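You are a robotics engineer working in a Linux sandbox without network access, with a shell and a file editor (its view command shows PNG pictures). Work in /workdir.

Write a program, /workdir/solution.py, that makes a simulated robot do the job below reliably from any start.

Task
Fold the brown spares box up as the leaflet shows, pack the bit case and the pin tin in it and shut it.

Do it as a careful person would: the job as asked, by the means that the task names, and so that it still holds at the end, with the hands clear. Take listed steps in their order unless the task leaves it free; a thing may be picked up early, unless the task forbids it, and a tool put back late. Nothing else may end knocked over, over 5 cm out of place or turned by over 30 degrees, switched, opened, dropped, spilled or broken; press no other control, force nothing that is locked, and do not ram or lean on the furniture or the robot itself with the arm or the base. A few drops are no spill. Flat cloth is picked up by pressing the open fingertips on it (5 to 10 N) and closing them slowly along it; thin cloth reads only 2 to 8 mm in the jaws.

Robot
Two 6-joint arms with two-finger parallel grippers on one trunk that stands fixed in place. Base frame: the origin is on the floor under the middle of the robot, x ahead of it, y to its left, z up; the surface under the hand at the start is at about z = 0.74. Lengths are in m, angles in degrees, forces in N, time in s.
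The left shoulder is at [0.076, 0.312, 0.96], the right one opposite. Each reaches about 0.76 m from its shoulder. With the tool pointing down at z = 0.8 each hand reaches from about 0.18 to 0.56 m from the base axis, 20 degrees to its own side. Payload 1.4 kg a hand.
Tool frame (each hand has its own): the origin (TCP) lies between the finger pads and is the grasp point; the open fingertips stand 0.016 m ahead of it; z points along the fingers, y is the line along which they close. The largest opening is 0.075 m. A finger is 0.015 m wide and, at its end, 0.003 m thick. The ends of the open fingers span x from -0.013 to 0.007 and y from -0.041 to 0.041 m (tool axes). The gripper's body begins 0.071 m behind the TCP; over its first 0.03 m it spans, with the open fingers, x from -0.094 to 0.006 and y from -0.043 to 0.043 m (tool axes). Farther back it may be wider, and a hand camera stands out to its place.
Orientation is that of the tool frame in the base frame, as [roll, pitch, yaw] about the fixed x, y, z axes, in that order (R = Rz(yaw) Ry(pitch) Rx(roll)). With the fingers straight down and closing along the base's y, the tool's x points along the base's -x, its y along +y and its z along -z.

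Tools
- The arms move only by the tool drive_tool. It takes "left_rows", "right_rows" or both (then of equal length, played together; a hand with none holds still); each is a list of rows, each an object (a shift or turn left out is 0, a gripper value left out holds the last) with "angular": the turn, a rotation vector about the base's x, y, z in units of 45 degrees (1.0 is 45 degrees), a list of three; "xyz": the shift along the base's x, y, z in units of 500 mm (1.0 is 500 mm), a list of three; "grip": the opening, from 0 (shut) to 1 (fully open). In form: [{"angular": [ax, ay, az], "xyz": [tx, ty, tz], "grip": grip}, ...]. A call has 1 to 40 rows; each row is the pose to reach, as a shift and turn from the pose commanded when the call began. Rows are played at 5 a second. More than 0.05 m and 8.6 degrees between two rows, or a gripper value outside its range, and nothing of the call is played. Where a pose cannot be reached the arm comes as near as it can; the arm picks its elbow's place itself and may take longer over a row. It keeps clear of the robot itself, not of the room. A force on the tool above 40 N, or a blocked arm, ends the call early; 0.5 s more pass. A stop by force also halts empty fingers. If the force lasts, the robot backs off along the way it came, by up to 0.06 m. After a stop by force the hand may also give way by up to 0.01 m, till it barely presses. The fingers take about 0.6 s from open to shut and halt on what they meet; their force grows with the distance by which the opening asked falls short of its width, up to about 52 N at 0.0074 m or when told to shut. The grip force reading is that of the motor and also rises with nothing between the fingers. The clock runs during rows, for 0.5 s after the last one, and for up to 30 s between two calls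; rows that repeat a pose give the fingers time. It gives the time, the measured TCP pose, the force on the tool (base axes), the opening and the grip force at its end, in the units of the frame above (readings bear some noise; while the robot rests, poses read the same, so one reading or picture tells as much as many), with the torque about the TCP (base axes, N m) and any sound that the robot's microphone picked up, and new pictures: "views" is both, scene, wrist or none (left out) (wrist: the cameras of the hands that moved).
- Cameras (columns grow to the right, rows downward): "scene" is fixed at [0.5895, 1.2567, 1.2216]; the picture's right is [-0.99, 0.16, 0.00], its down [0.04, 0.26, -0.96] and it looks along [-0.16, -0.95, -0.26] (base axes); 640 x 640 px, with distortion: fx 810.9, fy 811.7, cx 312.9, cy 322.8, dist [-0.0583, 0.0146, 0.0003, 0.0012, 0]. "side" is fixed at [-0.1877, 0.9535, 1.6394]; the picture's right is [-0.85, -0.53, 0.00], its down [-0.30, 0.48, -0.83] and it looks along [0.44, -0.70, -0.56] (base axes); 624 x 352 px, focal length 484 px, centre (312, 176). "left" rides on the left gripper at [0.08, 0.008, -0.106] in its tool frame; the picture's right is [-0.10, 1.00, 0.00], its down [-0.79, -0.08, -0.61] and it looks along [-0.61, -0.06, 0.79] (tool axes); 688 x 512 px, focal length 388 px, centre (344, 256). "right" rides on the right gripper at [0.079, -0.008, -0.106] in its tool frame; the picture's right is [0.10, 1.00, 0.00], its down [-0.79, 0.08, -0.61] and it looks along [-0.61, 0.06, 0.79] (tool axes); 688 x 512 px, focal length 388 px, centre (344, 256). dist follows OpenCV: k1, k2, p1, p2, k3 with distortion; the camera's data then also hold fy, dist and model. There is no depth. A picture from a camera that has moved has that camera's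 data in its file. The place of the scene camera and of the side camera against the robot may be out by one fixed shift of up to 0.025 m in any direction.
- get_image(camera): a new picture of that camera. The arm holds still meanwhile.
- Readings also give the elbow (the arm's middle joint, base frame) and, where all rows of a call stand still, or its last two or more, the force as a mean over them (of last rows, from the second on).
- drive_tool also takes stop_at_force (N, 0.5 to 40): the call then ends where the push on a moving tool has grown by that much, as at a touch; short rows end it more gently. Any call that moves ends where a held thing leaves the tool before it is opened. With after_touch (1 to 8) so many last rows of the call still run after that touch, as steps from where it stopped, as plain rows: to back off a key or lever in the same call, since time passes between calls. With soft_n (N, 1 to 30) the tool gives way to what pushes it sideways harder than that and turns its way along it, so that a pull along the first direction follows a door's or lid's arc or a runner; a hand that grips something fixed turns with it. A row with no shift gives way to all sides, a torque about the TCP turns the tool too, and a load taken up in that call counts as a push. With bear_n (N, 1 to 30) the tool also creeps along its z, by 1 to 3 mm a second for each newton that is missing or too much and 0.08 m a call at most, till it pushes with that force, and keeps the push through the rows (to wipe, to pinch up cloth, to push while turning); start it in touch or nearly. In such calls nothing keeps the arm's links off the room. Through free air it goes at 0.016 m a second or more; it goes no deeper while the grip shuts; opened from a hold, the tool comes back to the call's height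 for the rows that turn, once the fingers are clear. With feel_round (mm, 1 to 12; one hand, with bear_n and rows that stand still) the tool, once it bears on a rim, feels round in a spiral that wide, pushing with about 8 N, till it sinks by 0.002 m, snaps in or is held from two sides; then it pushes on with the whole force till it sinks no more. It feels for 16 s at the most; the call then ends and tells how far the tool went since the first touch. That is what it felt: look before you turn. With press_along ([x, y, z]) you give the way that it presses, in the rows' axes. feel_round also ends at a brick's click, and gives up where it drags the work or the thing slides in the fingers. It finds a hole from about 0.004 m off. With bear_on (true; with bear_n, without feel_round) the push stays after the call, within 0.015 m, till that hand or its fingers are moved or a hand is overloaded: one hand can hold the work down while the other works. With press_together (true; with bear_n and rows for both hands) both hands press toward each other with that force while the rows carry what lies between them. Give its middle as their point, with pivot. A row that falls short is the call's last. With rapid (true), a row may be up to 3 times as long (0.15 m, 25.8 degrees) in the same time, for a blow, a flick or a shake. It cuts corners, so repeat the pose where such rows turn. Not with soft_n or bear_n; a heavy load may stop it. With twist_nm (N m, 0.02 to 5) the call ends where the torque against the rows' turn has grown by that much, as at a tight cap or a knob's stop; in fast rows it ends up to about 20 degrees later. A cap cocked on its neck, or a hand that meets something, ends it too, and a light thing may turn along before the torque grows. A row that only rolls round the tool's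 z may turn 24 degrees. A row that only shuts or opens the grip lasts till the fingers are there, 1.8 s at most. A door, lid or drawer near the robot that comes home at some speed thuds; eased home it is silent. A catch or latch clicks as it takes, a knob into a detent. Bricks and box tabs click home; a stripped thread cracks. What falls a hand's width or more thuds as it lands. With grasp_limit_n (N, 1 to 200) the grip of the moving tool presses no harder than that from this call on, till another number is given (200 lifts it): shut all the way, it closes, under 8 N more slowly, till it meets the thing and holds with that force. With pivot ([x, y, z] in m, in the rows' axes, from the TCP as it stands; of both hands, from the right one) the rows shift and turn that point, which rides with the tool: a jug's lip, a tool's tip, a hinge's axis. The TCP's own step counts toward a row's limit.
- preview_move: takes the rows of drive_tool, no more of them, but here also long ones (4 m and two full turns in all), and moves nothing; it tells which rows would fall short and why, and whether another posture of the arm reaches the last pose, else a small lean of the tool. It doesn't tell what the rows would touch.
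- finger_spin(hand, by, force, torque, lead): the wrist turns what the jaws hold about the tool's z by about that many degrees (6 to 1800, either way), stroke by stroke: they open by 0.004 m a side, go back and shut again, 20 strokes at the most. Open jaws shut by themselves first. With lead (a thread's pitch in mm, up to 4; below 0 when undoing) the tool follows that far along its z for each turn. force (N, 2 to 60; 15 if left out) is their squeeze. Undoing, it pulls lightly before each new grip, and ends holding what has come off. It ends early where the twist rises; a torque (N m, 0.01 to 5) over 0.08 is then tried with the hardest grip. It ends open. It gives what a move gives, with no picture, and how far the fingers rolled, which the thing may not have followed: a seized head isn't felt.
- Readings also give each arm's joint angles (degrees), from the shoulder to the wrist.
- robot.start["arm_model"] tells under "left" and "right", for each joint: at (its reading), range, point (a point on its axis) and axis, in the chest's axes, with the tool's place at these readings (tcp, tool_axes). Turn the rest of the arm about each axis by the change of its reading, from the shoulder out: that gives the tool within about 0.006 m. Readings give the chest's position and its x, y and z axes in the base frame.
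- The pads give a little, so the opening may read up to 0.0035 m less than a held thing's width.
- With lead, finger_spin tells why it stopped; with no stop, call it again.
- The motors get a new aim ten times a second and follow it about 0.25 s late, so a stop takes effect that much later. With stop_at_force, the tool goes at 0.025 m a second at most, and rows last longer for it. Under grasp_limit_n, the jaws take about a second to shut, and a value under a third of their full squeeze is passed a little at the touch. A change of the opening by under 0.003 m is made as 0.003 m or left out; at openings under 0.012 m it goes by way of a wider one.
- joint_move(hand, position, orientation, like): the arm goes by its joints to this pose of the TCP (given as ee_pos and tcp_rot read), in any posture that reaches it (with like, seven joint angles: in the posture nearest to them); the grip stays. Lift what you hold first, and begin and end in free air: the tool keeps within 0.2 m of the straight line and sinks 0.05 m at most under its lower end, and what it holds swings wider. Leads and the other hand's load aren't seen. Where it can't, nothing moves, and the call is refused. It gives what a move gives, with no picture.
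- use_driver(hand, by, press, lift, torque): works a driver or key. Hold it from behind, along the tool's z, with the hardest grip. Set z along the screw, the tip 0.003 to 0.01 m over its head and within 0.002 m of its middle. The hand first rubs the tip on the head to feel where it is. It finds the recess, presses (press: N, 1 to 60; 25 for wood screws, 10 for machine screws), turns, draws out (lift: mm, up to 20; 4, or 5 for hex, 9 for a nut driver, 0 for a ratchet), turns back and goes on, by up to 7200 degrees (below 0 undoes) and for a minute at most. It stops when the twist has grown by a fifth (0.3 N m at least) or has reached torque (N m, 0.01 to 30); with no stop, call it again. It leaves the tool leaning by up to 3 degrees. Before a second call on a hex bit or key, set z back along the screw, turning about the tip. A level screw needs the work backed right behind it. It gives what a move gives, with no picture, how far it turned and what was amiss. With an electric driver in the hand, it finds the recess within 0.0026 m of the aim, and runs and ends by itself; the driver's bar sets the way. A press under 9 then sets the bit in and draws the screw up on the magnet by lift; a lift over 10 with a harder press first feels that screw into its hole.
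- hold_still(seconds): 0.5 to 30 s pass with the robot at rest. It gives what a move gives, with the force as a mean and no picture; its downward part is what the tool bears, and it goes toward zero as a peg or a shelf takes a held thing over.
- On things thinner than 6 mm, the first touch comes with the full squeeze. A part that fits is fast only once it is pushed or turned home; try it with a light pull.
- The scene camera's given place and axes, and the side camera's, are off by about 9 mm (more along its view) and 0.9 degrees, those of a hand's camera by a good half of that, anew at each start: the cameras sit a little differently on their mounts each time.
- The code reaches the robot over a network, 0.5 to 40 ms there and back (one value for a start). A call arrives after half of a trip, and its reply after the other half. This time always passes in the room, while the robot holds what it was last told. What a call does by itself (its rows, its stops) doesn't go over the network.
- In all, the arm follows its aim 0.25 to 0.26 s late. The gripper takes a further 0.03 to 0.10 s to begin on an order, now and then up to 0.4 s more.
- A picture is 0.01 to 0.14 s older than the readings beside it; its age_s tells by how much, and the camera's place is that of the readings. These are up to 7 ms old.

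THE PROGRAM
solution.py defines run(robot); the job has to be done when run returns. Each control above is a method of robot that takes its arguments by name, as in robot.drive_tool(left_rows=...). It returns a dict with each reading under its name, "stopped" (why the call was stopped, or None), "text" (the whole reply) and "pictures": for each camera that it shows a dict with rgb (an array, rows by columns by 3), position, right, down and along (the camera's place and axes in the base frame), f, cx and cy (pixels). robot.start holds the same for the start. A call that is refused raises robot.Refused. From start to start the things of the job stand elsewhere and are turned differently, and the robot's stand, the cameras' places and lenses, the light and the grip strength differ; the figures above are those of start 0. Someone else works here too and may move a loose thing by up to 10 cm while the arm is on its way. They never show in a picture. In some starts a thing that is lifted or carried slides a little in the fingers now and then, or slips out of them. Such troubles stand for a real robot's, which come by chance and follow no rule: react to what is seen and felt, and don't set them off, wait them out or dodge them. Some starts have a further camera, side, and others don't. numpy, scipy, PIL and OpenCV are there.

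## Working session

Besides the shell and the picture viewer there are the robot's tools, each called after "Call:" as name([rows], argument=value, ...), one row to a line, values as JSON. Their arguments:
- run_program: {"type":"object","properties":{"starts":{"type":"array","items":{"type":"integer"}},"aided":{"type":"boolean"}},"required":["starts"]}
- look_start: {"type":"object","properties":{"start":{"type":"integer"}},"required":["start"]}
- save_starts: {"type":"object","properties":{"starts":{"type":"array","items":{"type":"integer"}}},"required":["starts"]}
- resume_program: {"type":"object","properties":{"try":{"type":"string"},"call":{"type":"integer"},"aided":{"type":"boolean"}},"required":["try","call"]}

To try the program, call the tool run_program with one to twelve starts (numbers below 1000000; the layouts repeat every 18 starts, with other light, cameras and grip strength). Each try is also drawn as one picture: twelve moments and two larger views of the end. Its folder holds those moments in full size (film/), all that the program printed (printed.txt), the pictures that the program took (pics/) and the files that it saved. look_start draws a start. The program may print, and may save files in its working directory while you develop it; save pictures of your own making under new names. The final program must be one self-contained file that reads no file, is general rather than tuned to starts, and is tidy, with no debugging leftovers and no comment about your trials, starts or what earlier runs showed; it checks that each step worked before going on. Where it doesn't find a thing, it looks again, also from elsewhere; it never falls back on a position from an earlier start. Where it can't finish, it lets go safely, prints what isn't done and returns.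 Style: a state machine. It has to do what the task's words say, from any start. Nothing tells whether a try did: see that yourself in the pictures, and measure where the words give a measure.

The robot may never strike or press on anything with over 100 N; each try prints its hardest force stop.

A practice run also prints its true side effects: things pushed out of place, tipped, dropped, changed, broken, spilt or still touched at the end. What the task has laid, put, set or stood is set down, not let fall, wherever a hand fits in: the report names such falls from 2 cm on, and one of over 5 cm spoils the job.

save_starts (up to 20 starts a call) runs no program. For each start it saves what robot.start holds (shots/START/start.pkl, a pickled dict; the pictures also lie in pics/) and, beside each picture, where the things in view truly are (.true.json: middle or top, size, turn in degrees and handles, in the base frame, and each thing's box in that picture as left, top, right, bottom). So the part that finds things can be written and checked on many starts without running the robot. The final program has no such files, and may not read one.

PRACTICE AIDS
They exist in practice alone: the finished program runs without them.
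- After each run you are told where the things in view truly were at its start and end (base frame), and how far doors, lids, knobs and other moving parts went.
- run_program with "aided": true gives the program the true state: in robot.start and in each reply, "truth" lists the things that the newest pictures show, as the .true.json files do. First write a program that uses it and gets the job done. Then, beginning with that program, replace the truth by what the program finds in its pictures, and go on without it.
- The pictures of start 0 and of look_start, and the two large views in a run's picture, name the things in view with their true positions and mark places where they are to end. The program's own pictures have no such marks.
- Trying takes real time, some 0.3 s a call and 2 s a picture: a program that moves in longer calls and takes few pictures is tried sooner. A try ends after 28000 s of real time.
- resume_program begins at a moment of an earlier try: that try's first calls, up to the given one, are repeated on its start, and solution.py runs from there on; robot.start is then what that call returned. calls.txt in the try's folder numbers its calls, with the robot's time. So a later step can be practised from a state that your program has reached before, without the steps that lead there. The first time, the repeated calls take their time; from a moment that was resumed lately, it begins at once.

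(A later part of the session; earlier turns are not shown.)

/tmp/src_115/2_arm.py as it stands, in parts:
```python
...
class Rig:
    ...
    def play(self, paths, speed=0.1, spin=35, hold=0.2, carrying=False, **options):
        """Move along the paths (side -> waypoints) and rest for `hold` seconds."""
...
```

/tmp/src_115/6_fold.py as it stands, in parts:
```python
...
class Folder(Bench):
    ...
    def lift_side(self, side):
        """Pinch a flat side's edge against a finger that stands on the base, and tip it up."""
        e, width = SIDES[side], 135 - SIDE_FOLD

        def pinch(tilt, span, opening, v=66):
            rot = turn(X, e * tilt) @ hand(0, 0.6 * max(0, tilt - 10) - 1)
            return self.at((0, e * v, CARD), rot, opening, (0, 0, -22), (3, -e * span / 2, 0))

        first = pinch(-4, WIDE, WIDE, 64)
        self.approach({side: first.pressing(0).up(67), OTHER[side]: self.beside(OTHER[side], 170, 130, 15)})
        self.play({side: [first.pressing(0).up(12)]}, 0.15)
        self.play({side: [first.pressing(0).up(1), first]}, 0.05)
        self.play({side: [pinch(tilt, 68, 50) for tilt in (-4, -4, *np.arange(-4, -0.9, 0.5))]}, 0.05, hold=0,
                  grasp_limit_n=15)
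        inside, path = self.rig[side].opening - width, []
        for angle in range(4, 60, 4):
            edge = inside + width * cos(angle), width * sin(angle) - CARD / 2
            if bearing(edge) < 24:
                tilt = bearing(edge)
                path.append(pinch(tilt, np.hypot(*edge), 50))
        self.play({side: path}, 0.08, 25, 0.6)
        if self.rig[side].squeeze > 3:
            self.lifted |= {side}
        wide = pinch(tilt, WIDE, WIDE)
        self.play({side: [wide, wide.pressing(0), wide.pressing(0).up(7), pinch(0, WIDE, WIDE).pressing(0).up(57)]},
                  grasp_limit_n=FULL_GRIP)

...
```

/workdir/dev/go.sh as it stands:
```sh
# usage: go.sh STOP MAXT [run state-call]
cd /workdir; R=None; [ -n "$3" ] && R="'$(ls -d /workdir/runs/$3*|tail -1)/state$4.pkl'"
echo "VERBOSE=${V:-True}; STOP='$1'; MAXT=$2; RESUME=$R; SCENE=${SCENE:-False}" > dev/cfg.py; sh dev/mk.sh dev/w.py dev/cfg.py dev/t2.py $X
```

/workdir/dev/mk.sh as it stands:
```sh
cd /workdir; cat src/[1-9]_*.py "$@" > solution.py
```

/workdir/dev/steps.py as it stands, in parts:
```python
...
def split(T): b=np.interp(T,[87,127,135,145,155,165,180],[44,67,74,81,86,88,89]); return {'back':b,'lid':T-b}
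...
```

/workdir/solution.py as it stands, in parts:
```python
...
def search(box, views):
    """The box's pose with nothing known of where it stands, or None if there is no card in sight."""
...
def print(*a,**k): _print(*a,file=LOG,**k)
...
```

View /workdir/runs/115_start130/film.png

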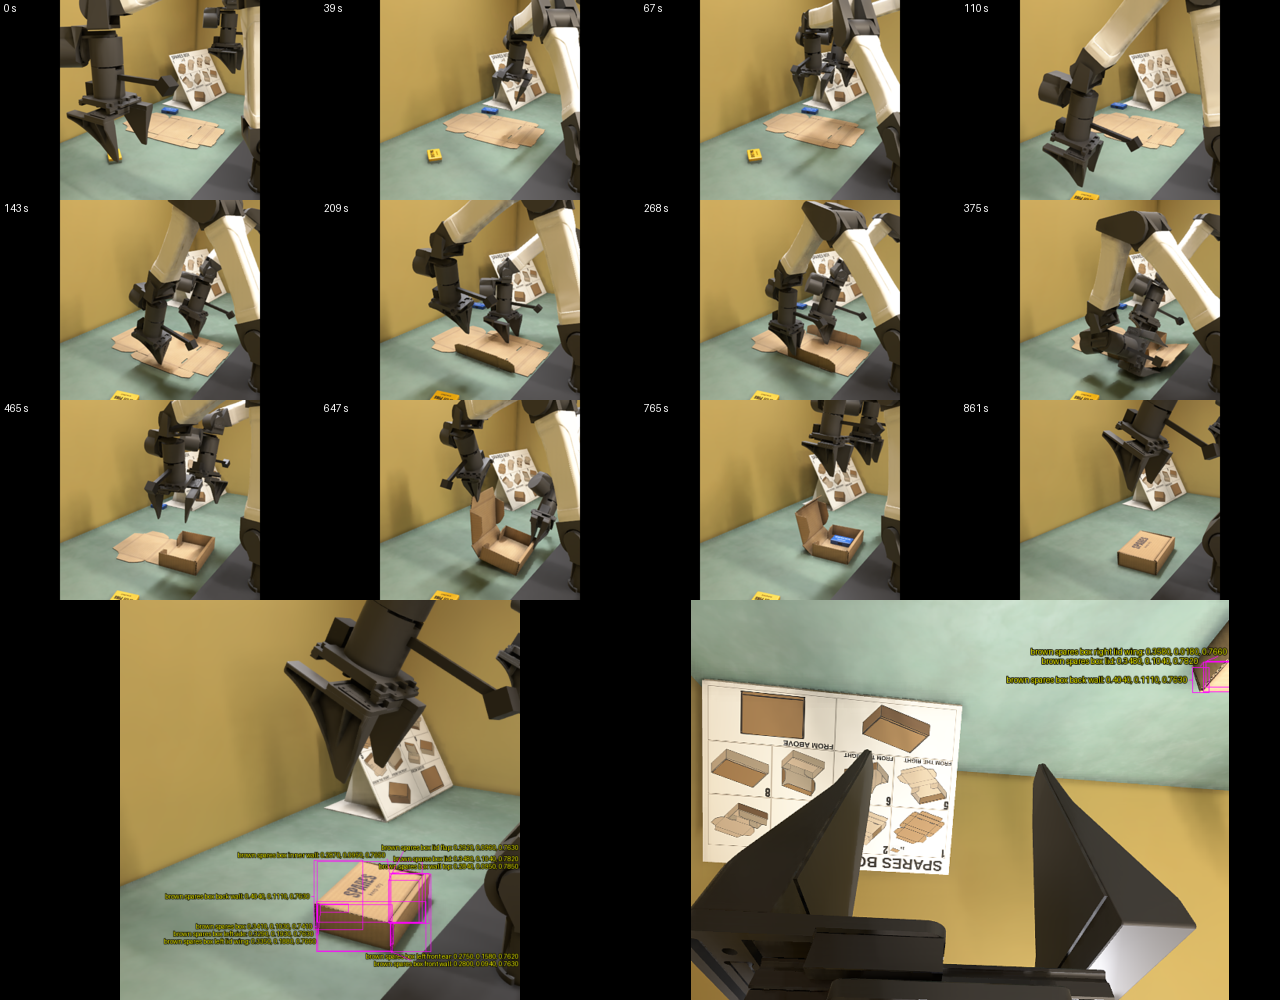

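```bash
cd /workdir; grep -v "^ *refine" runs/115_start130/log.txt | grep -E "^==|trouble|^[a-z]" | cut -c1-220 | head -40
```

```text
== #324 t=668 real=0 bc [ 701.7 -253.8] err[ 6.  -0.2] 0 pt [349.4 397.4] err[-0.5  8.5] -1
pack the bit case
== #338 t=696 real=42 bc [ 346.  -107.9] err[ 0.2 -3.7] -0 pt [349.4 397.4] err[-0.5  8.5] -1
pack the bit case
== #355 t=722 real=79 bc [343.5  62.1] err[0.5 2.4] 0 pt [349.4 397.4] err[-0.5  8.5] -1
pack the pin tin
  trouble: stopped in row 10 (left hand): the force on the tool changed by as much as was asked; the commanded pose now lies on the row's line, as far along as the tool got
== #376 t=758 real=130 bc [341. -10.] err[1.  2.5] -1
find the pin tin
== #385 t=768 real=147 bc [342.2  -8.9] err[-0.3  1.5] 0 pt [350.1 393.5] err[2.2 1.4] 0
put the box in place
== #396 t=789 real=173 bc [348.4  64.4] err[-0.8  0.2] -1 pt [350.1 393.5] err[2.2 1.4] 0
pack the pin tin
== #413 t=816 real=207 bc [344.8  70.4] err[ 2.1 -6.2] -1 pt [342.  142.2] err[1.8 2.5] -0
shut the lid
```

```bash
cd /workdir; grep -v "^ *refine" runs/114_start135/log.txt | cut -c1-220 | sed -n 1,60p; cat /tmp/lifts.py; sed -n 85,112p runs/114_start135/calls.txt | cut -c1-250
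```

```text
== #0 t=0 real=0
find the blank
cal rms 0.70 mean 0.55 14 [ 7.4  4.8 -7.8] [ 0.3 -0.1 -0.2 -2.4 -0.5 -0.7] [-3.1 -1.5  4.4] [-3.3 -2.6  3.4] [-0.1 -0.2  0.   0.4  1.  -2.3] [3.  1.7 1. ]
  #53 t=70 saw [482.7 -36.8] 13.5 box[-1 4 1]  
off [ 1.7 -3.8] -0.5
== #53 t=70 real=93 bc [ 405.5 -237.2] err[-0.4  0.9] 0 pt [523.6 169. ] err[ 1.9 -2.6] 1
move the pin tin out of the way
  #66 t=93 saw [480.3 -36.1] 13.9 box[2 -1 -0]  
== #66 t=93 real=119 bc [ 405.5 -237.2] err[-0.4  0.9] 0 pt [351.7 392.3] err[-0.8 -1.7] 0
put the box in place
  #70 l [-34.9 259.9   5.7] F[ 2 -4 13] w0.0/38 r [-91.2  36.5   5.5] F[ 6 -6 11] w0.0/39  box[-57 129 -13]
  #71 l [-35.4 261.4   5.8] F[ 2 -4 15] w0.0/38 r [-94.5  38.7   5.1] F[ 4 -5 11] w0.0/38  box[-59 131 -13]
  #72 l [-35.8 261.5   5.8] F[ 3 -2 14] w0.0/39 r [-94.9  39.3   5. ] F[ 3 -6 11] w0.0/38  box[-59 131 -14]
  #73 l [-36. 260.   6.] F[ 3 -2 14] w0.0/38 r [-94.9  39.1   5.1] F[ 3 -6 12] w0.0/38  box[-59 131 -14]
  #78 t=115 saw [389.8  77. ] -0.2 box[2 -0 -0]  
== #78 t=115 real=154 bc [ 405.5 -237.2] err[-0.4  0.9] 0 pt [346.7 399.7] err[  1.8 -10.3] -0
put the box in place
  #82 l [ -9.2 124.8   5.5] F[ 3 -5 14] w0.0/38 r [  -8.2 -103.5    5.1] F[ 3 -5 13] w0.0/38  box[-2 7 -0]
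  #87 t=132 saw [385.6  86.4] -0.1 box[2 -2 -0]  
== #87 t=132 real=179 bc [ 405.5 -237.2] err[-0.4  0.9] 0 pt [346.7 400.6] err[  1.6 -11.1] 0
lift the left side
  #91 l [-0.8 67.6  2.9] F[-1 -3 24] w74.6/0  box[2 -2 -0]
  #92 >> stopped in row 2 (left hand): the force on the tool passed its limit at 40 N (the readings are from after the stop); the commanded pose is now the measured one []
  #92 l [-4.1 64.5  6.5] F[0 0 0] w71.7/0  box[2 -0 -0]
  trouble: stopped in row 2 (left hand): the force on the tool passed its limit at 40 N (the readings are from after the stop); the commanded pose is now the measured one
  #101 t=153 saw [386.1  87.5] -0.2 box[2 -1 -0] ls=0/0 
== #101 t=153 real=204 bc [ 405.5 -237.2] err[-0.4  0.9] 0 pt [346.6 399.4] err[  2.1 -10. ] 1
lift the left side
  #105 l [-0.8 68.   3.1] F[ 0 -3 25] w74.2/0  box[2 -1 -0]
  #106 >> stopped in row 2 (left hand): the force on the tool passed its limit at 40 N (the readings are from after the stop); the commanded pose is now the measured one []
  #106 l [-4.9 64.6  6.7] F[1 0 0] w71.0/0  box[2 -0 -0]
  trouble: stopped in row 2 (left hand): the force on the tool passed its limit at 40 N (the readings are from after the stop); the commanded pose is now the measured one
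  #115 t=174 saw [386.   88.5] -0.3 box[2 -1 -0] ls=1/0 
== #115 t=174 real=225 bc [ 405.5 -237.2] err[-0.4  0.9] 0 pt [347.3 399.5] err[  1.4 -10. ] 0
lift the left side
  #119 l [ 0.7 67.2  2.8] F[ 0 -3 26] w74.6/0  box[2 -1 -0]
  #120 >> stopped in row 2 (left hand): the force on the tool passed its limit at 40 N (the readings are from after the stop); the commanded pose is now the measured one []
  #120 l [-2.7 64.1  6.4] F[ 0 -1  0] w71.4/0  box[1 -0 -0]
  trouble: stopped in row 2 (left hand): the force on the tool passed its limit at 40 N (the readings are from after the stop); the commanded pose is now the measured one
  #129 t=195 saw [385.8  89.9] -0.4 box[1 -2 -0] ls=1/0 
== #129 t=195 real=251 bc [ 405.5 -237.2] err[-0.4  0.9] 0 pt [347.  399.1] err[ 1.7 -9.6] 1
lift the left side
  #133 l [-0.  68.   2.9] F[-1 -4 25] w74.2/0  box[1 -2 -0]
  #134 l [-0.9 68.5  3.1] F[-1  1 22] w65.6/13 ls=2 box[1 2 -0]
  #135 l [-1.6 68.4  3.5] F[ 0  2 23] w58.6/9 ls=39 box[1 2 -0]
  #136 ls=15 box[1 2 -0]
  #139 t=216 saw [385.4  93.3] -0.3 box[1 -1 -0] ls=15/15 
== #139 t=216 real=282 bc [ 405.5 -237.2] err[-0.4  0.9] 0 pt [346.9 398.6] err[ 2.  -9.2] 1
fold the left side up
  #143 r [-3.4  5.   2.2] F[ 0  0 20] w0.0/38  box[1 -1 -0]
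  #144 >> stopped in row 3 (left hand): the force on the tool passed its limit at 40 N (the readings are from after the stop); the commanded pose is now the measured one []
  trouble: stopped in row 3 (left hand): the force on the tool passed its limit at 40 N (the readings are from after the stop); the commanded pose is now the measured one
  #146 ls=22 box[2 -7 -0]
  #147 ls=17 box[2 -7 -0]
  #153 t=237 saw [388.6  83.5] -0.4 box[1 1 -0] ls=18/17 
== #153 t=237 real=307 bc [ 405.5 -237.2] err[-0.4  0.9] 0 pt [350.6 398.3] err[-1.5 -7.9] 2
put the box in place
  #157 >> None ["left hand out of reach, approached as far as the arm can: row 9 (row 9: the arm would meet the robot's body; short by 0.013 m and 3.0 degrees)"]
  trouble: the left hand fell short
  #166 t=256 saw [386.7  81.9] 0.6 box[2 -2 -0]  
import sys,glob,re
for r in sorted(sum((glob.glob(f'/workdir/runs/{n}_*') for n in sys.argv[1:]),[])):
    try: L=open(r+'/log.txt').read().split('\n')
    except: continue
    o=[]
    for i,l in enumerate(L):
        if l.startswith('lift the'):
            seg=[]
            for m in L[i+1:]:
                if m.startswith('=='): break
                seg.append(m)
            ws=[re.search(r'\[ *(\S+) +(\S+) +(\S+) *\] F.*w([\d.]+)/(\d+)(.*)box',m) for m in seg]
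            ws=[w for w in ws if w]
            saw=[re.search(r'[lr]s=(-?\d+/-?\d+)',m) for m in seg if 'saw' in m]
            o.append(l[9]+' '+' '.join(f'z{float(w[3]):.0f},{float(w[4]):.1f}/{w[5]}{"("+"".join(re.findall(r"[lr]s=(.d+)".replace(".",chr(92)),w[6]))+")"}' for w in ws[1:3])+' '+(saw[0][1] if saw and saw[0] else '?'))
    print(r.split('/')[-1],' | '.join(o))
85 132.4 s drive_tool
86 132.4 s get_image
87 132.5 s get_image
88 136.2 s drive_tool
89 136.2 s get_image
90 137.4 s drive_tool
91 140.4 s drive_tool
92 141.2 s drive_tool
93 141.9 s joint_move
94 143.2 s drive_tool
95 145.2 s drive_tool
96 145.9 s joint_move
97 147.5 s drive_tool
98 149.4 s drive_tool
99 153.2 s drive_tool
100 153.3 s get_image
101 153.3 s get_image
102 157.1 s drive_tool
103 157.1 s get_image
104 158.3 s drive_tool
105 161.3 s drive_tool
106 162.1 s drive_tool
107 162.8 s joint_move
108 164.2 s drive_tool
109 166.1 s drive_tool
110 166.8 s joint_move
111 168.2 s drive_tool
112 170.1 s drive_tool
```

```bash
cd /workdir; python3 - <<'E'
import re
p='src/6_fold.py'; s=open(p).read()
old='''        self.play({side: [pinch(tilt, 68, 50) for tilt in (-4, -4, *np.arange(-4, -0.9, 0.5))]}, 0.05, hold=0,
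                  grasp_limit_n=15)
'''
new='''        closing = [pinch(-4, max(68, opening), opening) for opening in (72, 69, 66, 63, 57)]
        self.play({side: closing + [pinch(tilt, 68, 50) for tilt in np.arange(-4, -0.9, 0.5)]}, 0.05, hold=0,
                  grasp_limit_n=15)
'''
assert old in s
open(p,'w').write(s.replace(old,new))
E
V=True sh dev/go.sh 'fold the left up|fold the left side up' 5 114_start135 87
```

```text
(no output)
```

Call:
resume_program(try="runs/114_start135", call=87, aided=true)

```text
start 135: the program ran to its end; ended at 164 s after 10 calls; force stops 0; side effects: none; picture: runs/116_start135/film.png
truly, at the start (base frame, m): brown spares box middle [0.481, -0.033, 0.741], turned -76.0 degrees; bit case middle [0.406, -0.235, 0.749], turned -4.0 degrees; brown spares box inside top [0.482, -0.032, 0.743], turned -76.0 degrees; pin tin middle [0.521, 0.17, 0.749], turned 159.0 degrees; box leaflet middle [0.586, -0.56, 0.873], turned -91.0 degrees; brown spares box right front ear middle [0.425, -0.163, 0.741], turned to -0.0 degrees (shut 90.0, open 0.0)
truly, at the end (base frame, m): brown spares box middle [0.385, 0.091, 0.741], turned -90.0 degrees; bit case middle [0.406, -0.235, 0.749], turned -4.0 degrees; brown spares box inside top [0.386, 0.091, 0.743], turned -90.0 degrees; pin tin middle [0.346, 0.393, 0.749], turned -163.0 degrees; brown spares box left side middle [0.385, 0.204, 0.747], turned to 14.3 degrees (shut 90.0, open 0.0); brown spares box right side middle [0.385, -0.022, 0.742], turned to 0.1 degrees (shut 90.0, open 0.0); brown spares box left front ear middle [0.299, 0.203, 0.747], turned to 1.2 degrees (shut 90.0, open 0.0); brown spares box right front ear middle [0.3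, -0.022, 0.742], turned to 0.1 degrees (shut 90.0, open 0.0); brown spares box left back ear middle [0.467, 0.204, 0.747], turned to 1.3 degrees (shut 90.0, open 0.0); brown spares box right back ear middle [0.468, -0.021, 0.742], turned to 0.6 degrees (shut 90.0, open 0.0); brown spares box front wall middle [0.301, 0.091, 0.742], turned to 0.0 degrees (shut 90.0, open 0.0); brown spares box back wall middle [0.468, 0.092, 0.742], turned to 0.1 degrees (shut 90.0, open 0.0); brown spares box wall top middle [0.277, 0.091, 0.742], turned to -0.0 degrees (shut 90.0, open 0.0); brown spares box inner wall middle [0.252, 0.091, 0.742], turned to -0.0 degrees (shut 90.0, open 0.0); brown spares box right lid wing middle [0.549, -0.011, 0.742], turned to 0.0 degrees (shut 90.0, open 0.0); brown spares box left lid wing middle [0.549, 0.194, 0.742], turned to 0.0 degrees (shut 90.0, open 0.0)
truly, parts that move: brown spares box right front ear turns from 90 (shut) to 0 (open) degrees: -0 at the start, -0 to 0.2 on the way, 0.1 at the end; brown spares box inner wall turns from 90 (shut) to 0 (open) degrees: 0 at the start, 0 to 0 on the way, -0 at the end; brown spares box wall top turns from 90 (shut) to 0 (open) degrees: -0 at the start, -0 to -0 on the way, -0 at the end; brown spares box left front ear turns from 90 (shut) to 0 (open) degrees: -0 at the start, -0 to 1.3 on the way, 1.2 at the end; brown spares box front wall turns from 90 (shut) to 0 (open) degrees: -0 at the start, -0 to 0.1 on the way, 0 at the end; brown spares box right side turns from 90 (shut) to 0 (open) degrees: 0 at the start, -0.1 to 0.1 on the way, 0.1 at the end; brown spares box left side turns from 90 (shut) to 0 (open) degrees: 0 at the start, -0.2 to 38.3 on the way, 14.3 at the end;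 brown spares box left back ear turns from 90 (shut) to 0 (open) degrees: 0 at the start, 0 to 1.4 on the way, 1.3 at the end
calls 97 real 46 troubles 0 == #97 t=164 real=46 bc [ 405.5 -237.2] err[-0.4  0.9] 0 pt [347.2 398.6] err[ 1.7 -9.1] 2
```

```bash
cd /workdir; grep -v "^ *refine" runs/116_start135/log.txt | cut -c1-200 | head -50
```

```text
== #87 t=132 real=0 bc [ 405.5 -237.2] err[-0.4  0.9] 0 pt [346.7 400.6] err[  1.6 -11.1] 0
lift the left side
  #88 l [ 0.6 64.9 70.3] F[-1  0  1] w74.9/0 r [  -0.1 -170.1  129.1] F[1 1 0] w0.0/38  box[2 -2 -0]
  #90 l [ 0.5 64.9 15.9] F[0 0 1] w74.9/0  box[2 -2 -0]
  #91 l [-1.  67.4  2.9] F[ 0 -5 25] w74.6/0  box[2 -2 -0]
  #92 l [-1.5 68.7  2.8] F[-1  2 23] w65.9/13  box[2 2 -0]
  #93 l [-2.4 67.4  3.7] F[ 1  0 23] w60.2/9 ls=38 box[2 2 -0]
  #94 l [-0.9 67.6 58.3] F[ 3 -1 -2] w74.9/0 ls=14 box[2 2 -0]
  #97 t=164 saw [386.4  89.8] -0.2 box[1 -2 -0] ls=14/14 
== #97 t=164 real=46 bc [ 405.5 -237.2] err[-0.4  0.9] 0 pt [347.2 398.6] err[ 1.7 -9.1] 2
```

```bash
cd /workdir; sh dev/mk.sh; python3 - <<'E'
import ast,re,collections
src=open('solution.py').read(); t=ast.parse(src)
names=collections.Counter(n.id for n in ast.walk(t) if isinstance(n,ast.Name) and isinstance(n.ctx,ast.Load))
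attrs=collections.Counter(n.attr for n in ast.walk(t) if isinstance(n,ast.Attribute) and isinstance(n.ctx,ast.Load))
for n in ast.walk(t):
    if isinstance(n,(ast.FunctionDef,ast.ClassDef)) and not n.name.startswith('__') and not names[n.name] and not attrs[n.name]: print('unused def',n.name)
    if isinstance(n,(ast.Import,ast.ImportFrom)):
        for a in n.names:
            k=(a.asname or a.name).split('.')[0]
            if not names[k]: print('unused import',k)
    if isinstance(n,ast.Attribute) and isinstance(n.ctx,ast.Store) and not attrs[n.attr]: print('unused attr',n.attr)
for n in t.body:
    if isinstance(n,ast.Assign):
        for x in ast.walk(n.targets[0]):
            if isinstance(x,ast.Name) and not names[x.id]: print('unused const',x.id)
for f in ast.walk(t):
    if isinstance(f,ast.FunctionDef):
        loads={n.id for n in ast.walk(f) if isinstance(n,ast.Name) and isinstance(n.ctx,ast.Load)}
        st={n.id for n in ast.walk(f) if isinstance(n,ast.Name) and isinstance(n.ctx,ast.Store)}|{a.arg for a in f.args.args}
        u=st-loads-{'_','self'}
        if u: print(f.name,'unused',u)
print(max(map(len,src.split('\n'))), len(src.split('\n')))
print([l for l in src.split('\n') if re.search(r'open\(|pickle|truth|print\(|start \d|TODO|debug',l)])
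E
grep -n "#" solution.py | cut -c1-150
```

```text
tow unused {'name'}
120 1884
['def footprint(solids):', '        free = np.any([view.mapped(view.table) for view in views], 0) | (distance_to(footprint(loose)) < 0.012)', '        return name in self.items and (footprint([item_solid(name, self.items[name])]) & zone).any()', '        blocked = footprint([solid for solid in solids if solid[:, 2].max() > TABLE + (height - 4) * MM])', '        blocked &= distance_to(footprint([item_solid(name, poses[0])])) > 0.008', '        return not (footprint(swept) & blocked).any()', '        return self.plan_parking(name, footprint([]))', '        space = np.min([distance_to(footprint(self.box.solids() + others)), distance_to(zone) + 0.02, self.room], 0)', '        return distance_to(footprint([solid for a, b in zip(poses, poses[1:]) for s in np.linspace(0, 1, 12)', '        room = footprint([WORK_ROOM] if folding else [])', '            print("  trouble:", trouble)', '            print(state.name)', '        print("Not done: " + "; ".join(undone) if undone else "The box is folded, packed and shut.")']
37:# ---------------------------------------------------------------- geometry
142:# ---------------------------------------------------------------- arms
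145:JOINT_STIFFNESS = np.array([80.0, 80.0, 80.0, 10.0, 10.0, 10.0])  # N m / rad
146:JOINT_PLAY = 0.004                     # rad by which friction makes a joint trail
147:JOINT_SAG = np.array([0.0, 0.024, 0.03, 0.11, 0.13, 0.1])         # rad for each m of the hand's lever
148:HAND_WEIGHT = (-0.02, 0.0, -0.113)     # where the hand's weight acts, tool frame
149:WIDE = 75.0                            # the largest opening, mm
150:FULL_GRIP = 200                        # lifts the limit on the grip's force
151:TIP = np.array([-0.002, 0.0, 0.016])   # between the fingertips, tool frame
152:PLATFORM = (0.19, 0.855)               # the robot's deck lies behind this x and below this z
415:# ---------------------------------------------------------------- the box
416:# Box frame: u toward the lid, v to the left, z up from the table; mm on the flat blank.
421:ROLLED = {"front": 88, "top": 85, "inner": 95}   # the front's creases while its tabs hold, ...
422:SPRUNG = {"front": 52, "top": 46, "inner": 62}   # ... and once they have let go
535:# ---------------------------------------------------------------- seeing
537:COARSE = 4                          # pixels to a cell of the coarse search
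538:CELL = 0.004                        # the table map's cell (m), ...
539:MAP_FROM, MAP_SHAPE = np.array([0.05, -0.6]), (210, 300)   # ... its first cell and its size
540:TABLE_HUE = np.array([-0.13, -0.17])                       # log(red / green) and log(blue / green) in white light
757:# ---------------------------------------------------------------- keeping track
759:HEAD_ROOM = 1.01   # nothing on the table is higher than this
760:ARM_ERRORS = np.repeat((0.005, 0.007, 0.01, 0.035, 0.006, 0.005), 3)   # their usual sizes, as in Arm.calibrate
1040:# ---------------------------------------------------------------- folding
1042:TRAY_PLACE = on_table(0.384, 0.087)       # where the box stands while its sides and front are folded up, ...
1043:ROLL_PLACE = on_table(0.395, 0.083)       # ... while the front is rolled over, ...
1044:LID_PLACE = on_table(0.34, 0.105, 7)      # ... and from then on
1057:    stuck = False           # whether the lid has been felt to stick
1058:    lifted = frozenset()    # the sides that have been tipped up far enough for a finger to get under them
1059:    twisted = frozenset()   # the sides whose wings have been twisted in, but not yet squeezed
1566:# ---------------------------------------------------------------- packing
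1568:SLOTS = {"bit case": -35, "pin tin": 37}                  # v of each item's place in the box
1569:HOMES = {"left": (0.35, 0.34), "right": (0.35, -0.11)}    # where each hand has things best in reach
1570:PACKING_LEANS = (15, 7, 22, 29)                           # those that keep the hand off lid and front
1571:HOVER, LOW, HIGH = 70, 14, 53                             # heights of looking, carrying and passing the walls, mm
1756:# ---------------------------------------------------------------- the state machine
1758:# the part of the table that the hands need for folding
1783:    failed = False   # whether the last state ran into trouble
```

```bash
cd /workdir; cp -r src /tmp/src_117; cp solution.py /tmp/final_117.py; md5sum solution.py
```

```text
1e052c686b7f5fca42aaade0b54140df  solution.py
```

Call:
run_program(starts=[140,141,142,143,144,145,146,147,148,149,150,152], aided=false)

```text
start 140: the program ran to its end; ended at 777 s after 367 calls; force stops 0; side effects: none; picture: runs/117_start140/film.png
truly, at the start (base frame, m): brown spares box middle [0.382, 0.069, 0.741], turned -96.0 degrees; bit case middle [0.466, -0.169, 0.749], turned -170.0 degrees; brown spares box inside top [0.384, 0.069, 0.743], turned -96.0 degrees; pin tin middle [0.502, 0.244, 0.749], turned 4.0 degrees; box leaflet middle [0.461, -0.44, 0.873], turned -85.0 degrees; brown spares box left front ear middle [0.31, 0.191, 0.741], turned to -0.0 degrees (shut 90.0, open 0.0); brown spares box left side middle [0.395, 0.181, 0.741], turned to 0.0 degrees (shut 90.0, open 0.0)
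truly, at the end (base frame, m): brown spares box middle [0.337, 0.1, 0.741], turned -83.0 degrees; bit case middle [0.34, 0.066, 0.752], turned -173.0 degrees; brown spares box inside top [0.339, 0.1, 0.743], turned -83.0 degrees; pin tin middle [0.329, 0.136, 0.752], turned 7.0 degrees; brown spares box left side middle [0.326, 0.19, 0.763], turned to 90.9 degrees (shut 90.0, open 0.0); brown spares box left lid wing middle [0.331, 0.186, 0.766], turned to 93.8 degrees (shut 90.0, open 0.0); brown spares box left front ear middle [0.271, 0.156, 0.763], turned to 89.6 degrees (shut 90.0, open 0.0); box leaflet middle [0.461, -0.44, 0.873], turned -85.0 degrees; brown spares box wall top middle [0.279, 0.093, 0.785], turned to 77.4 degrees (shut 90.0, open 0.0); brown spares box left back ear middle [0.387, 0.173, 0.762], turned to 89.5 degrees (shut 90.0, open 0.0); brown spares box lid middle [0.344, 0.101, 0.782], turned to 95.5 degrees (shut 90.0, open 0.0); brown spares box inner wall middle [0.283, 0.093, 0.765], turned to 101.4 degrees (shut 90.0, open 0.0); brown spares box front wall middle [0.276, 0.092, 0.763], turned to 89.5 degrees (shut 90.0, open 0.0); brown spares box lid flap middle [0.287, 0.094, 0.762], turned to 84.1 degrees (shut 90.0, open 0.0); brown spares box back wall middle [0.399, 0.107, 0.763], turned to 87.3 degrees (shut 90.0, open 0.0); brown spares box right front ear middle [0.287, 0.029, 0.763], turned to 89.6 degrees (shut 90.0, open 0.0)
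truly, parts that move: brown spares box left front ear turns from 90 (shut) to 0 (open) degrees: -0 at the start, -3.2 to 150.6 on the way, 89.6 at the end; brown spares box left side turns from 90 (shut) to 0 (open) degrees: 0 at the start, -0.1 to 135.9 on the way, 90.9 at the end; brown spares box inner wall turns from 90 (shut) to 0 (open) degrees: 0 at the start, 0 to 110.9 on the way, 101.4 at the end; brown spares box wall top turns from 90 (shut) to 0 (open) degrees: -0 at the start, -0 to 86.1 on the way, 77.4 at the end; brown spares box front wall turns from 90 (shut) to 0 (open) degrees: -0 at the start, -0 to 91.1 on the way, 89.5 at the end; brown spares box left back ear turns from 90 (shut) to 0 (open) degrees: 0 at the start, -3.2 to 162 on the way, 89.5 at the end; brown spares box right front ear turns from 90 (shut) to 0 (open) degrees: -0 at the start, -6.1 to 155.4 on the way, 89.6 at the end; brown spares box right side turns from 90 (shut) to 0 (open) degrees: 0 at the start, 0 to 137.3 on the way, 89.8 at the end
find the blank
put the box in place
move the pin tin out of the way
lift the left side
fold the left side up
lift the right side
fold the right side up
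fold the left ears in
fold the right ears in
fold the front up
roll the front over until its tabs click
put the box in place
fold the back up
crease the lid
fold the left wing in
fold the right wing in
fold the flap in
pack the bit case
pack the bit case
pack the pin tin
shut the lid
The box is folded, packed and shut.

start 141: the program ran to its end; ended at 804 s after 379 calls; force stops 0; side effects: none; picture: runs/117_start141/film.png
truly, at the start (base frame, m): brown spares box middle [0.307, 0.058, 0.741], turned -107.0 degrees; bit case middle [0.552, -0.122, 0.749], turned -91.0 degrees; brown spares box inside top [0.308, 0.058, 0.743], turned -107.0 degrees; pin tin middle [0.388, 0.241, 0.749], turned 177.0 degrees; box leaflet middle [0.431, -0.417, 0.873], turned -104.0 degrees; brown spares box left side middle [0.339, 0.167, 0.741], turned to 0.0 degrees (shut 90.0, open 0.0); brown spares box left back ear middle [0.418, 0.143, 0.741], turned to 0.0 degrees (shut 90.0, open 0.0); brown spares box left front ear middle [0.257, 0.191, 0.741], turned to -0.0 degrees (shut 90.0, open 0.0); brown spares box left lid wing middle [0.493, 0.11, 0.741], turned to 0.0 degrees (shut 90.0, open 0.0); brown spares box back wall middle [0.387, 0.034, 0.741], turned to -0.0 degrees (shut 90.0, open 0.0); brown spares box front wall middle [0.227, 0.082, 0.741], turned to -0.0 degrees (shut 90.0, open 0.0); brown spares box wall top middle [0.203, 0.089, 0.741], turned to -0.0 degrees (shut 90.0, open 0.0); brown spares box inner wall middle [0.18, 0.096, 0.741], turned to 0.0 degrees (shut 90.0, open 0.0); brown spares box lid middle [0.461, 0.012, 0.741], turned to -0.0 degrees (shut 90.0, open 0.0); brown spares box lid flap middle [0.532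, -0.009, 0.741], turned to 0.0 degrees (shut 90.0, open 0.0); brown spares box right side middle [0.274, -0.05, 0.741], turned to 0.0 degrees (shut 90.0, open 0.0)
truly, at the end (base frame, m): brown spares box middle [0.344, 0.104, 0.741], turned -84.0 degrees; brown spares box inside top [0.346, 0.105, 0.743], turned -84.0 degrees; pin tin middle [0.34, 0.142, 0.752], turned -174.0 degrees; box leaflet middle [0.431, -0.417, 0.873], turned -104.0 degrees; brown spares box left side middle [0.334, 0.196, 0.763], turned to 89.5 degrees (shut 90.0, open 0.0); brown spares box left lid wing middle [0.339, 0.191, 0.767], turned to 91.1 degrees (shut 90.0, open 0.0); brown spares box left front ear middle [0.279, 0.162, 0.763], turned to 89.6 degrees (shut 90.0, open 0.0); brown spares box wall top middle [0.286, 0.098, 0.785], turned to 77.5 degrees (shut 90.0, open 0.0); brown spares box left back ear middle [0.395, 0.178, 0.763], turned to 89.7 degrees (shut 90.0, open 0.0); brown spares box lid middle [0.351, 0.105, 0.782], turned to 94.8 degrees (shut 90.0, open 0.0); brown spares box inner wall middle [0.29, 0.098, 0.765], turned to 101.3 degrees (shut 90.0, open 0.0); brown spares box front wall middle [0.283, 0.098, 0.763], turned to 89.5 degrees (shut 90.0, open 0.0); brown spares box lid flap middle [0.294, 0.099, 0.763], turned to 84.8 degrees (shut 90.0, open 0.0); brown spares box back wall middle [0.407, 0.111, 0.763], turned to 87.2 degrees (shut 90.0, open 0.0); brown spares box right lid wing middle [0.359, 0.018, 0.767], turned to 88.8 degrees (shut 90.0, open 0.0); brown spares box right back ear middle [0.41, 0.044, 0.763], turned to 89.8 degrees (shut 90.0, open 0.0)
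truly, parts that move: brown spares box left side turns from 90 (shut) to 0 (open) degrees: 0 at the start, -0.1 to 136.1 on the way, 89.5 at the end; brown spares box left back ear turns from 90 (shut) to 0 (open) degrees: 0 at the start, -3.5 to 162.2 on the way, 89.7 at the end; brown spares box left front ear turns from 90 (shut) to 0 (open) degrees: -0 at the start, -3.6 to 149.8 on the way, 89.6 at the end; brown spares box left lid wing turns from 90 (shut) to 0 (open) degrees: 0 at the start, -0.4 to 164 on the way, 91.1 at the end; brown spares box back wall turns from 90 (shut) to 0 (open) degrees: -0 at the start, -0.7 to 90.6 on the way, 87.2 at the end; brown spares box front wall turns from 90 (shut) to 0 (open) degrees: -0 at the start, -0 to 91.3 on the way, 89.5 at the end; brown spares box wall top turns from 90 (shut) to 0 (open) degrees: -0 at the start, -0 to 85.6 on the way, 77.5 at the end; brown spares box inner wall turns from 90 (shut) to 0 (open) degrees: 0 at the start, 0 to 111.5 on the way, 101.3 at the end
find the blank
move the bit case out of the way
move the pin tin out of the way
put the box in place
put the box in place
lift the left side
fold the left side up
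lift the right side
fold the right side up
fold the left ears in
fold the right ears in
fold the front up
roll the front over until its tabs click
put the box in place
fold the back up
crease the lid
fold the left wing in
fold the right wing in
fold the flap in
pack the bit case
pack the pin tin
shut the lid
The box is folded, packed and shut.

start 142: the program ran to its end; ended at 1004 s after 496 calls; force stops 0; side effects: none; picture: runs/117_start142/film.png
truly, at the start (base frame, m): brown spares box middle [0.354, -0.075, 0.741], turned -67.0 degrees; bit case middle [0.644, -0.127, 0.749], turned -88.0 degrees; brown spares box inside top [0.356, -0.075, 0.743], turned -67.0 degrees; pin tin middle [0.542, 0.185, 0.749], turned -17.0 degrees; brown spares box front wall middle [0.278, -0.108, 0.741], turned to -0.0 degrees (shut 90.0, open 0.0); brown spares box wall top middle [0.255, -0.117, 0.741], turned to -0.0 degrees (shut 90.0, open 0.0); brown spares box inner wall middle [0.232, -0.127, 0.741], turned to 0.0 degrees (shut 90.0, open 0.0); brown spares box right front ear middle [0.319, -0.213, 0.741], turned to -0.0 degrees (shut 90.0, open 0.0); brown spares box right side middle [0.398, -0.18, 0.741], turned to 0.0 degrees (shut 90.0, open 0.0); brown spares box left front ear middle [0.232, -0.004, 0.741], turned to -0.0 degrees (shut 90.0, open 0.0); brown spares box back wall middle [0.431, -0.043, 0.741], turned to -0.0 degrees (shut 90.0, open 0.0); brown spares box left side middle [0.311, 0.029, 0.741], turned to 0.0 degrees (shut 90.0, open 0.0); brown spares box right back ear middle [0.474, -0.148, 0.741], turned to 0.0 degrees (shut 90.0, open 0.0); brown spares box left back ear middle [0.387, 0.061, 0.741],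 turned to 0.0 degrees (shut 90.0, open 0.0); brown spares box lid middle [0.503, -0.013, 0.741], turned to -0.0 degrees (shut 90.0, open 0.0); brown spares box right lid wing middle [0.545, -0.107, 0.741], turned to 0.0 degrees (shut 90.0, open 0.0)
truly, at the end (base frame, m): brown spares box middle [0.339, 0.127, 0.741], turned -82.0 degrees; bit case middle [0.349, 0.082, 0.752], turned -169.0 degrees; brown spares box inside top [0.341, 0.127, 0.743], turned -82.0 degrees; pin tin middle [0.332, 0.152, 0.752], turned 14.0 degrees; brown spares box left lid wing middle [0.43, 0.224, 0.827], turned to 103.4 degrees (shut 90.0, open 0.0); brown spares box left side middle [0.326, 0.217, 0.763], turned to 91.8 degrees (shut 90.0, open 0.0); brown spares box left front ear middle [0.272, 0.181, 0.762], turned to 89.6 degrees (shut 90.0, open 0.0); brown spares box lid flap middle [0.467, 0.145, 0.887], turned to 48.9 degrees (shut 90.0, open 0.0); brown spares box wall top middle [0.281, 0.118, 0.785], turned to 79.2 degrees (shut 90.0, open 0.0); brown spares box left back ear middle [0.387, 0.201, 0.762], turned to 89.7 degrees (shut 90.0, open 0.0); brown spares box inner wall middle [0.285, 0.119, 0.765], turned to 99.7 degrees (shut 90.0, open 0.0); brown spares box front wall middle [0.278, 0.118, 0.763], turned to 89.4 degrees (shut 90.0, open 0.0); brown spares box lid middle [0.455, 0.144, 0.819], turned to 34.5 degrees (shut 90.0, open 0.0); brown spares box back wall middle [0.418, 0.138, 0.754], turned to 34.8 degrees (shut 90.0, open 0.0); brown spares box right lid wing middle [0.454, 0.053, 0.827], turned to 82.0 degrees (shut 90.0, open 0.0); box leaflet middle [0.561, -0.465, 0.873], turned -92.0 degrees
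truly, parts that move: brown spares box front wall turns from 90 (shut) to 0 (open) degrees: -0 at the start, -0 to 91.1 on the way, 89.4 at the end; brown spares box wall top turns from 90 (shut) to 0 (open) degrees: -0 at the start, -0 to 92.1 on the way, 79.2 at the end; brown spares box inner wall turns from 90 (shut) to 0 (open) degrees: 0 at the start, 0 to 110.6 on the way, 99.7 at the end; brown spares box right front ear turns from 90 (shut) to 0 (open) degrees: -0 at the start, -3.3 to 152.4 on the way, 89.5 at the end; brown spares box right side turns from 90 (shut) to 0 (open) degrees: 0 at the start, 0 to 136 on the way, 88.5 at the end; brown spares box left front ear turns from 90 (shut) to 0 (open) degrees: -0 at the start, -3.4 to 149.6 on the way, 89.6 at the end; brown spares box back wall turns from 90 (shut) to 0 (open) degrees: -0 at the start, -0.6 to 52.8 on the way, 34.8 at the end; brown spares box left side turns from 90 (shut) to 0 (open) degrees: 0 at the start, -0.1 to 136 on the way, 91.8 at the end
find the blank
move the pin tin out of the way
put the box in place
put the box in place
lift the left side
fold the left side up
lift the right side
fold the right side up
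fold the left ears in
fold the right ears in
fold the front up
roll the front over until its tabs click
put the box in place
fold the back up
crease the lid
fold the left wing in
fold the right wing in
fold the flap in
pack the bit case
pack the bit case
pack the pin tin
shut the lid
  trouble: the lid has stuck
square the wings
shut the lid
  trouble: the lid has stuck
put the box in place
square the wings
shut the lid
  trouble: the lid has stuck
put the box in place
square the wings
shut the lid
  trouble: the lid has stuck
put the box in place
square the wings
Not done: shut the lid

start 143: the program ran to its end; ended at 997 s after 496 calls; force stops 0; side effects: none; picture: runs/117_start143/film.png
truly, at the start (base frame, m): brown spares box middle [0.468, 0.057, 0.741], turned -62.0 degrees; bit case middle [0.561, -0.224, 0.749], turned 20.0 degrees; brown spares box inside top [0.47, 0.058, 0.743], turned -62.0 degrees; pin tin middle [0.419, 0.22, 0.749], turned 113.0 degrees; brown spares box left front ear middle [0.339, 0.116, 0.741], turned to -0.0 degrees (shut 90.0, open 0.0); box leaflet middle [0.624, -0.506, 0.873], turned -92.0 degrees; brown spares box left side middle [0.414, 0.157, 0.741], turned to 0.0 degrees (shut 90.0, open 0.0); brown spares box wall top middle [0.373, 0.006, 0.741], turned to -0.0 degrees (shut 90.0, open 0.0); brown spares box front wall middle [0.395, 0.018, 0.741], turned to -0.0 degrees (shut 90.0, open 0.0); brown spares box inner wall middle [0.351, -0.005, 0.741], turned to 0.0 degrees (shut 90.0, open 0.0); brown spares box left back ear middle [0.487, 0.196, 0.741], turned to 0.0 degrees (shut 90.0, open 0.0); brown spares box back wall middle [0.541, 0.097, 0.741], turned to -0.0 degrees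 (shut 90.0, open 0.0); brown spares box right front ear middle [0.447, -0.082, 0.741], turned to -0.0 degrees (shut 90.0, open 0.0); brown spares box left lid wing middle [0.564, 0.226, 0.741], turned to 0.0 degrees (shut 90.0, open 0.0); brown spares box right side middle [0.522, -0.042, 0.741], turned to 0.0 degrees (shut 90.0, open 0.0); brown spares box lid middle [0.61, 0.134, 0.741], turned to -0.0 degrees (shut 90.0, open 0.0)
truly, at the end (base frame, m): brown spares box middle [0.337, 0.101, 0.741], turned -83.0 degrees; bit case middle [0.343, 0.076, 0.752], turned 4.0 degrees; brown spares box inside top [0.339, 0.102, 0.743], turned -83.0 degrees; pin tin middle [0.336, 0.148, 0.752], turned -175.0 degrees; brown spares box left lid wing middle [0.408, 0.203, 0.833], turned to 73.3 degrees (shut 90.0, open 0.0); brown spares box lid flap middle [0.43, 0.114, 0.899], turned to 41.8 degrees (shut 90.0, open 0.0); brown spares box left side middle [0.325, 0.193, 0.763], turned to 88.5 degrees (shut 90.0, open 0.0); brown spares box wall top middle [0.279, 0.094, 0.785], turned to 76.6 degrees (shut 90.0, open 0.0); brown spares box left back ear middle [0.386, 0.176, 0.764], turned to 90.1 degrees (shut 90.0, open 0.0); brown spares box lid middle [0.434, 0.114, 0.829], turned to 38.1 degrees (shut 90.0, open 0.0); brown spares box inner wall middle [0.283, 0.094, 0.765], turned to 102.2 degrees (shut 90.0, open 0.0); brown spares box front wall middle [0.276, 0.094, 0.763], turned to 89.5 degrees (shut 90.0, open 0.0); brown spares box back wall middle [0.413, 0.111, 0.757], turned to 45.6 degrees (shut 90.0, open 0.0); brown spares box right lid wing middle [0.43, 0.029, 0.833], turned to 102.8 degrees (shut 90.0, open 0.0); brown spares box right front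 ear middle [0.287, 0.03, 0.763], turned to 89.6 degrees (shut 90.0, open 0.0); brown spares box right back ear middle [0.404, 0.043, 0.763], turned to 88.9 degrees (shut 90.0, open 0.0)
truly, parts that move: brown spares box left front ear turns from 90 (shut) to 0 (open) degrees: -0 at the start, -3.8 to 155.2 on the way, 89.5 at the end; brown spares box left side turns from 90 (shut) to 0 (open) degrees: 0 at the start, -0.1 to 136.2 on the way, 88.5 at the end; brown spares box wall top turns from 90 (shut) to 0 (open) degrees: -0 at the start, -0 to 82.8 on the way, 76.6 at the end; brown spares box front wall turns from 90 (shut) to 0 (open) degrees: -0 at the start, -0 to 91.5 on the way, 89.5 at the end; brown spares box inner wall turns from 90 (shut) to 0 (open) degrees: 0 at the start, 0 to 110.5 on the way, 102.2 at the end; brown spares box left back ear turns from 90 (shut) to 0 (open) degrees: 0 at the start, -3.8 to 161.2 on the way, 90.1 at the end; brown spares box back wall turns from 90 (shut) to 0 (open) degrees: -0 at the start, -0.7 to 55.9 on the way, 45.6 at the end; brown spares box right front ear turns from 90 (shut) to 0 (open) degrees: -0 at the start, -3.8 to 154.4 on the way, 89.6 at the end
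find the blank
move the pin tin out of the way
put the box in place
put the box in place
lift the left side
fold the left side up
lift the right side
fold the right side up
fold the left ears in
fold the right ears in
fold the front up
roll the front over until its tabs click
put the box in place
fold the back up
crease the lid
fold the left wing in
fold the right wing in
fold the flap in
pack the bit case
pack the pin tin
shut the lid
  trouble: the lid has stuck
square the wings
shut the lid
  trouble: the lid has stuck
put the box in place
square the wings
put the box in place
shut the lid
  trouble: the lid has stuck
fold the flap in
square the wings
  trouble: the box is not where it was
square the wings
put the box in place
shut the lid
  trouble: the lid has stuck
Not done: square the wings; shut the lid

start 144: the program ran to its end; ended at 805 s after 381 calls; force stops 0; side effects: none; picture: runs/117_start144/film.png
truly, at the start (base frame, m): brown spares box middle [0.333, 0.03, 0.741], turned -121.0 degrees; bit case middle [0.669, -0.234, 0.749], turned -85.0 degrees; brown spares box inside top [0.334, 0.029, 0.743], turned -121.0 degrees; pin tin middle [0.52, 0.149, 0.749], turned 22.0 degrees; brown spares box left front ear middle [0.317, 0.171, 0.741], turned to -0.0 degrees (shut 90.0, open 0.0); brown spares box left side middle [0.391, 0.128, 0.741], turned to 0.0 degrees (shut 90.0, open 0.0); brown spares box front wall middle [0.261, 0.073, 0.741], turned to -0.0 degrees (shut 90.0, open 0.0); brown spares box wall top middle [0.24, 0.085, 0.741], turned to -0.0 degrees (shut 90.0, open 0.0); brown spares box inner wall middle [0.219, 0.098, 0.741], turned to 0.0 degrees (shut 90.0, open 0.0); brown spares box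 right back ear middle [0.347, -0.109, 0.741], turned to 0.0 degrees (shut 90.0, open 0.0); brown spares box right side middle [0.275, -0.067, 0.741], turned to 0.0 degrees (shut 90.0, open 0.0); brown spares box left back ear middle [0.462, 0.085, 0.741], turned to 0.0 degrees (shut 90.0, open 0.0); brown spares box right lid wing middle [0.422, -0.142, 0.741], turned to 0.0 degrees (shut 90.0, open 0.0); brown spares box back wall middle [0.405, -0.012, 0.741], turned to -0.0 degrees (shut 90.0, open 0.0); brown spares box right front ear middle [0.202, -0.023, 0.741], turned to -0.0 degrees (shut 90.0, open 0.0); brown spares box lid middle [0.472, -0.052, 0.741], turned to -0.0 degrees (shut 90.0, open 0.0)
truly, at the end (base frame, m): brown spares box middle [0.345, 0.102, 0.741], turned -84.0 degrees; bit case middle [0.35, 0.067, 0.752], turned -174.0 degrees; brown spares box inside top [0.347, 0.102, 0.743], turned -84.0 degrees; pin tin middle [0.342, 0.14, 0.752], turned 5.0 degrees; brown spares box left lid wing middle [0.341, 0.189, 0.767], turned to 91.4 degrees (shut 90.0, open 0.0); brown spares box left side middle [0.335, 0.193, 0.763], turned to 90.2 degrees (shut 90.0, open 0.0); brown spares box left front ear middle [0.28, 0.16, 0.763], turned to 89.6 degrees (shut 90.0, open 0.0); brown spares box wall top middle [0.287, 0.096, 0.785], turned to 78.1 degrees (shut 90.0, open 0.0); brown spares box left back ear middle [0.396, 0.175, 0.763], turned to 89.4 degrees (shut 90.0, open 0.0); brown spares box lid middle [0.352, 0.103, 0.783], turned to 94.6 degrees (shut 90.0, open 0.0); brown spares box inner wall middle [0.291, 0.096, 0.765], turned to 100.7 degrees (shut 90.0, open 0.0); brown spares box front wall middle [0.284, 0.096, 0.763],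 turned to 89.5 degrees (shut 90.0, open 0.0); brown spares box lid flap middle [0.295, 0.097, 0.764], turned to 85.0 degrees (shut 90.0, open 0.0); brown spares box back wall middle [0.407, 0.109, 0.763], turned to 87.2 degrees (shut 90.0, open 0.0); brown spares box right front ear middle [0.294, 0.032, 0.763], turned to 89.5 degrees (shut 90.0, open 0.0); brown spares box right lid wing middle [0.359, 0.018, 0.767], turned to 95.6 degrees (shut 90.0, open 0.0)
truly, parts that move: brown spares box left front ear turns from 90 (shut) to 0 (open) degrees: -0 at the start, -1.5 to 150.9 on the way, 89.6 at the end; brown spares box left side turns from 90 (shut) to 0 (open) degrees: 0 at the start, -0.1 to 135 on the way, 90.2 at the end; brown spares box front wall turns from 90 (shut) to 0 (open) degrees: -0 at the start, -0 to 91.4 on the way, 89.5 at the end; brown spares box wall top turns from 90 (shut) to 0 (open) degrees: -0 at the start, -0 to 89.1 on the way, 78.1 at the end; brown spares box inner wall turns from 90 (shut) to 0 (open) degrees: 0 at the start, 0 to 108.7 on the way, 100.7 at the end; brown spares box right back ear turns from 90 (shut) to 0 (open) degrees: 0 at the start, -4.8 to 161 on the way, 89.7 at the end; brown spares box right side turns from 90 (shut) to 0 (open) degrees: 0 at the start, 0 to 136.7 on the way, 89.4 at the end; brown spares box left back ear turns from 90 (shut) to 0 (open) degrees: 0 at the start, -1.5 to 163 on the way, 89.4 at the end
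find the blank
move the pin tin out of the way
put the box in place
put the box in place
lift the left side
fold the left side up
lift the right side
fold the right side up
fold the left ears in
fold the right ears in
fold the front up
roll the front over until its tabs click
put the box in place
fold the back up
crease the lid
fold the left wing in
fold the right wing in
fold the flap in
pack the bit case
pack the bit case
pack the pin tin
shut the lid
The box is folded, packed and shut.

start 145: the program ran to its end; ended at 810 s after 368 calls; force stops 0; side effects: none; picture: runs/117_start145/film.png
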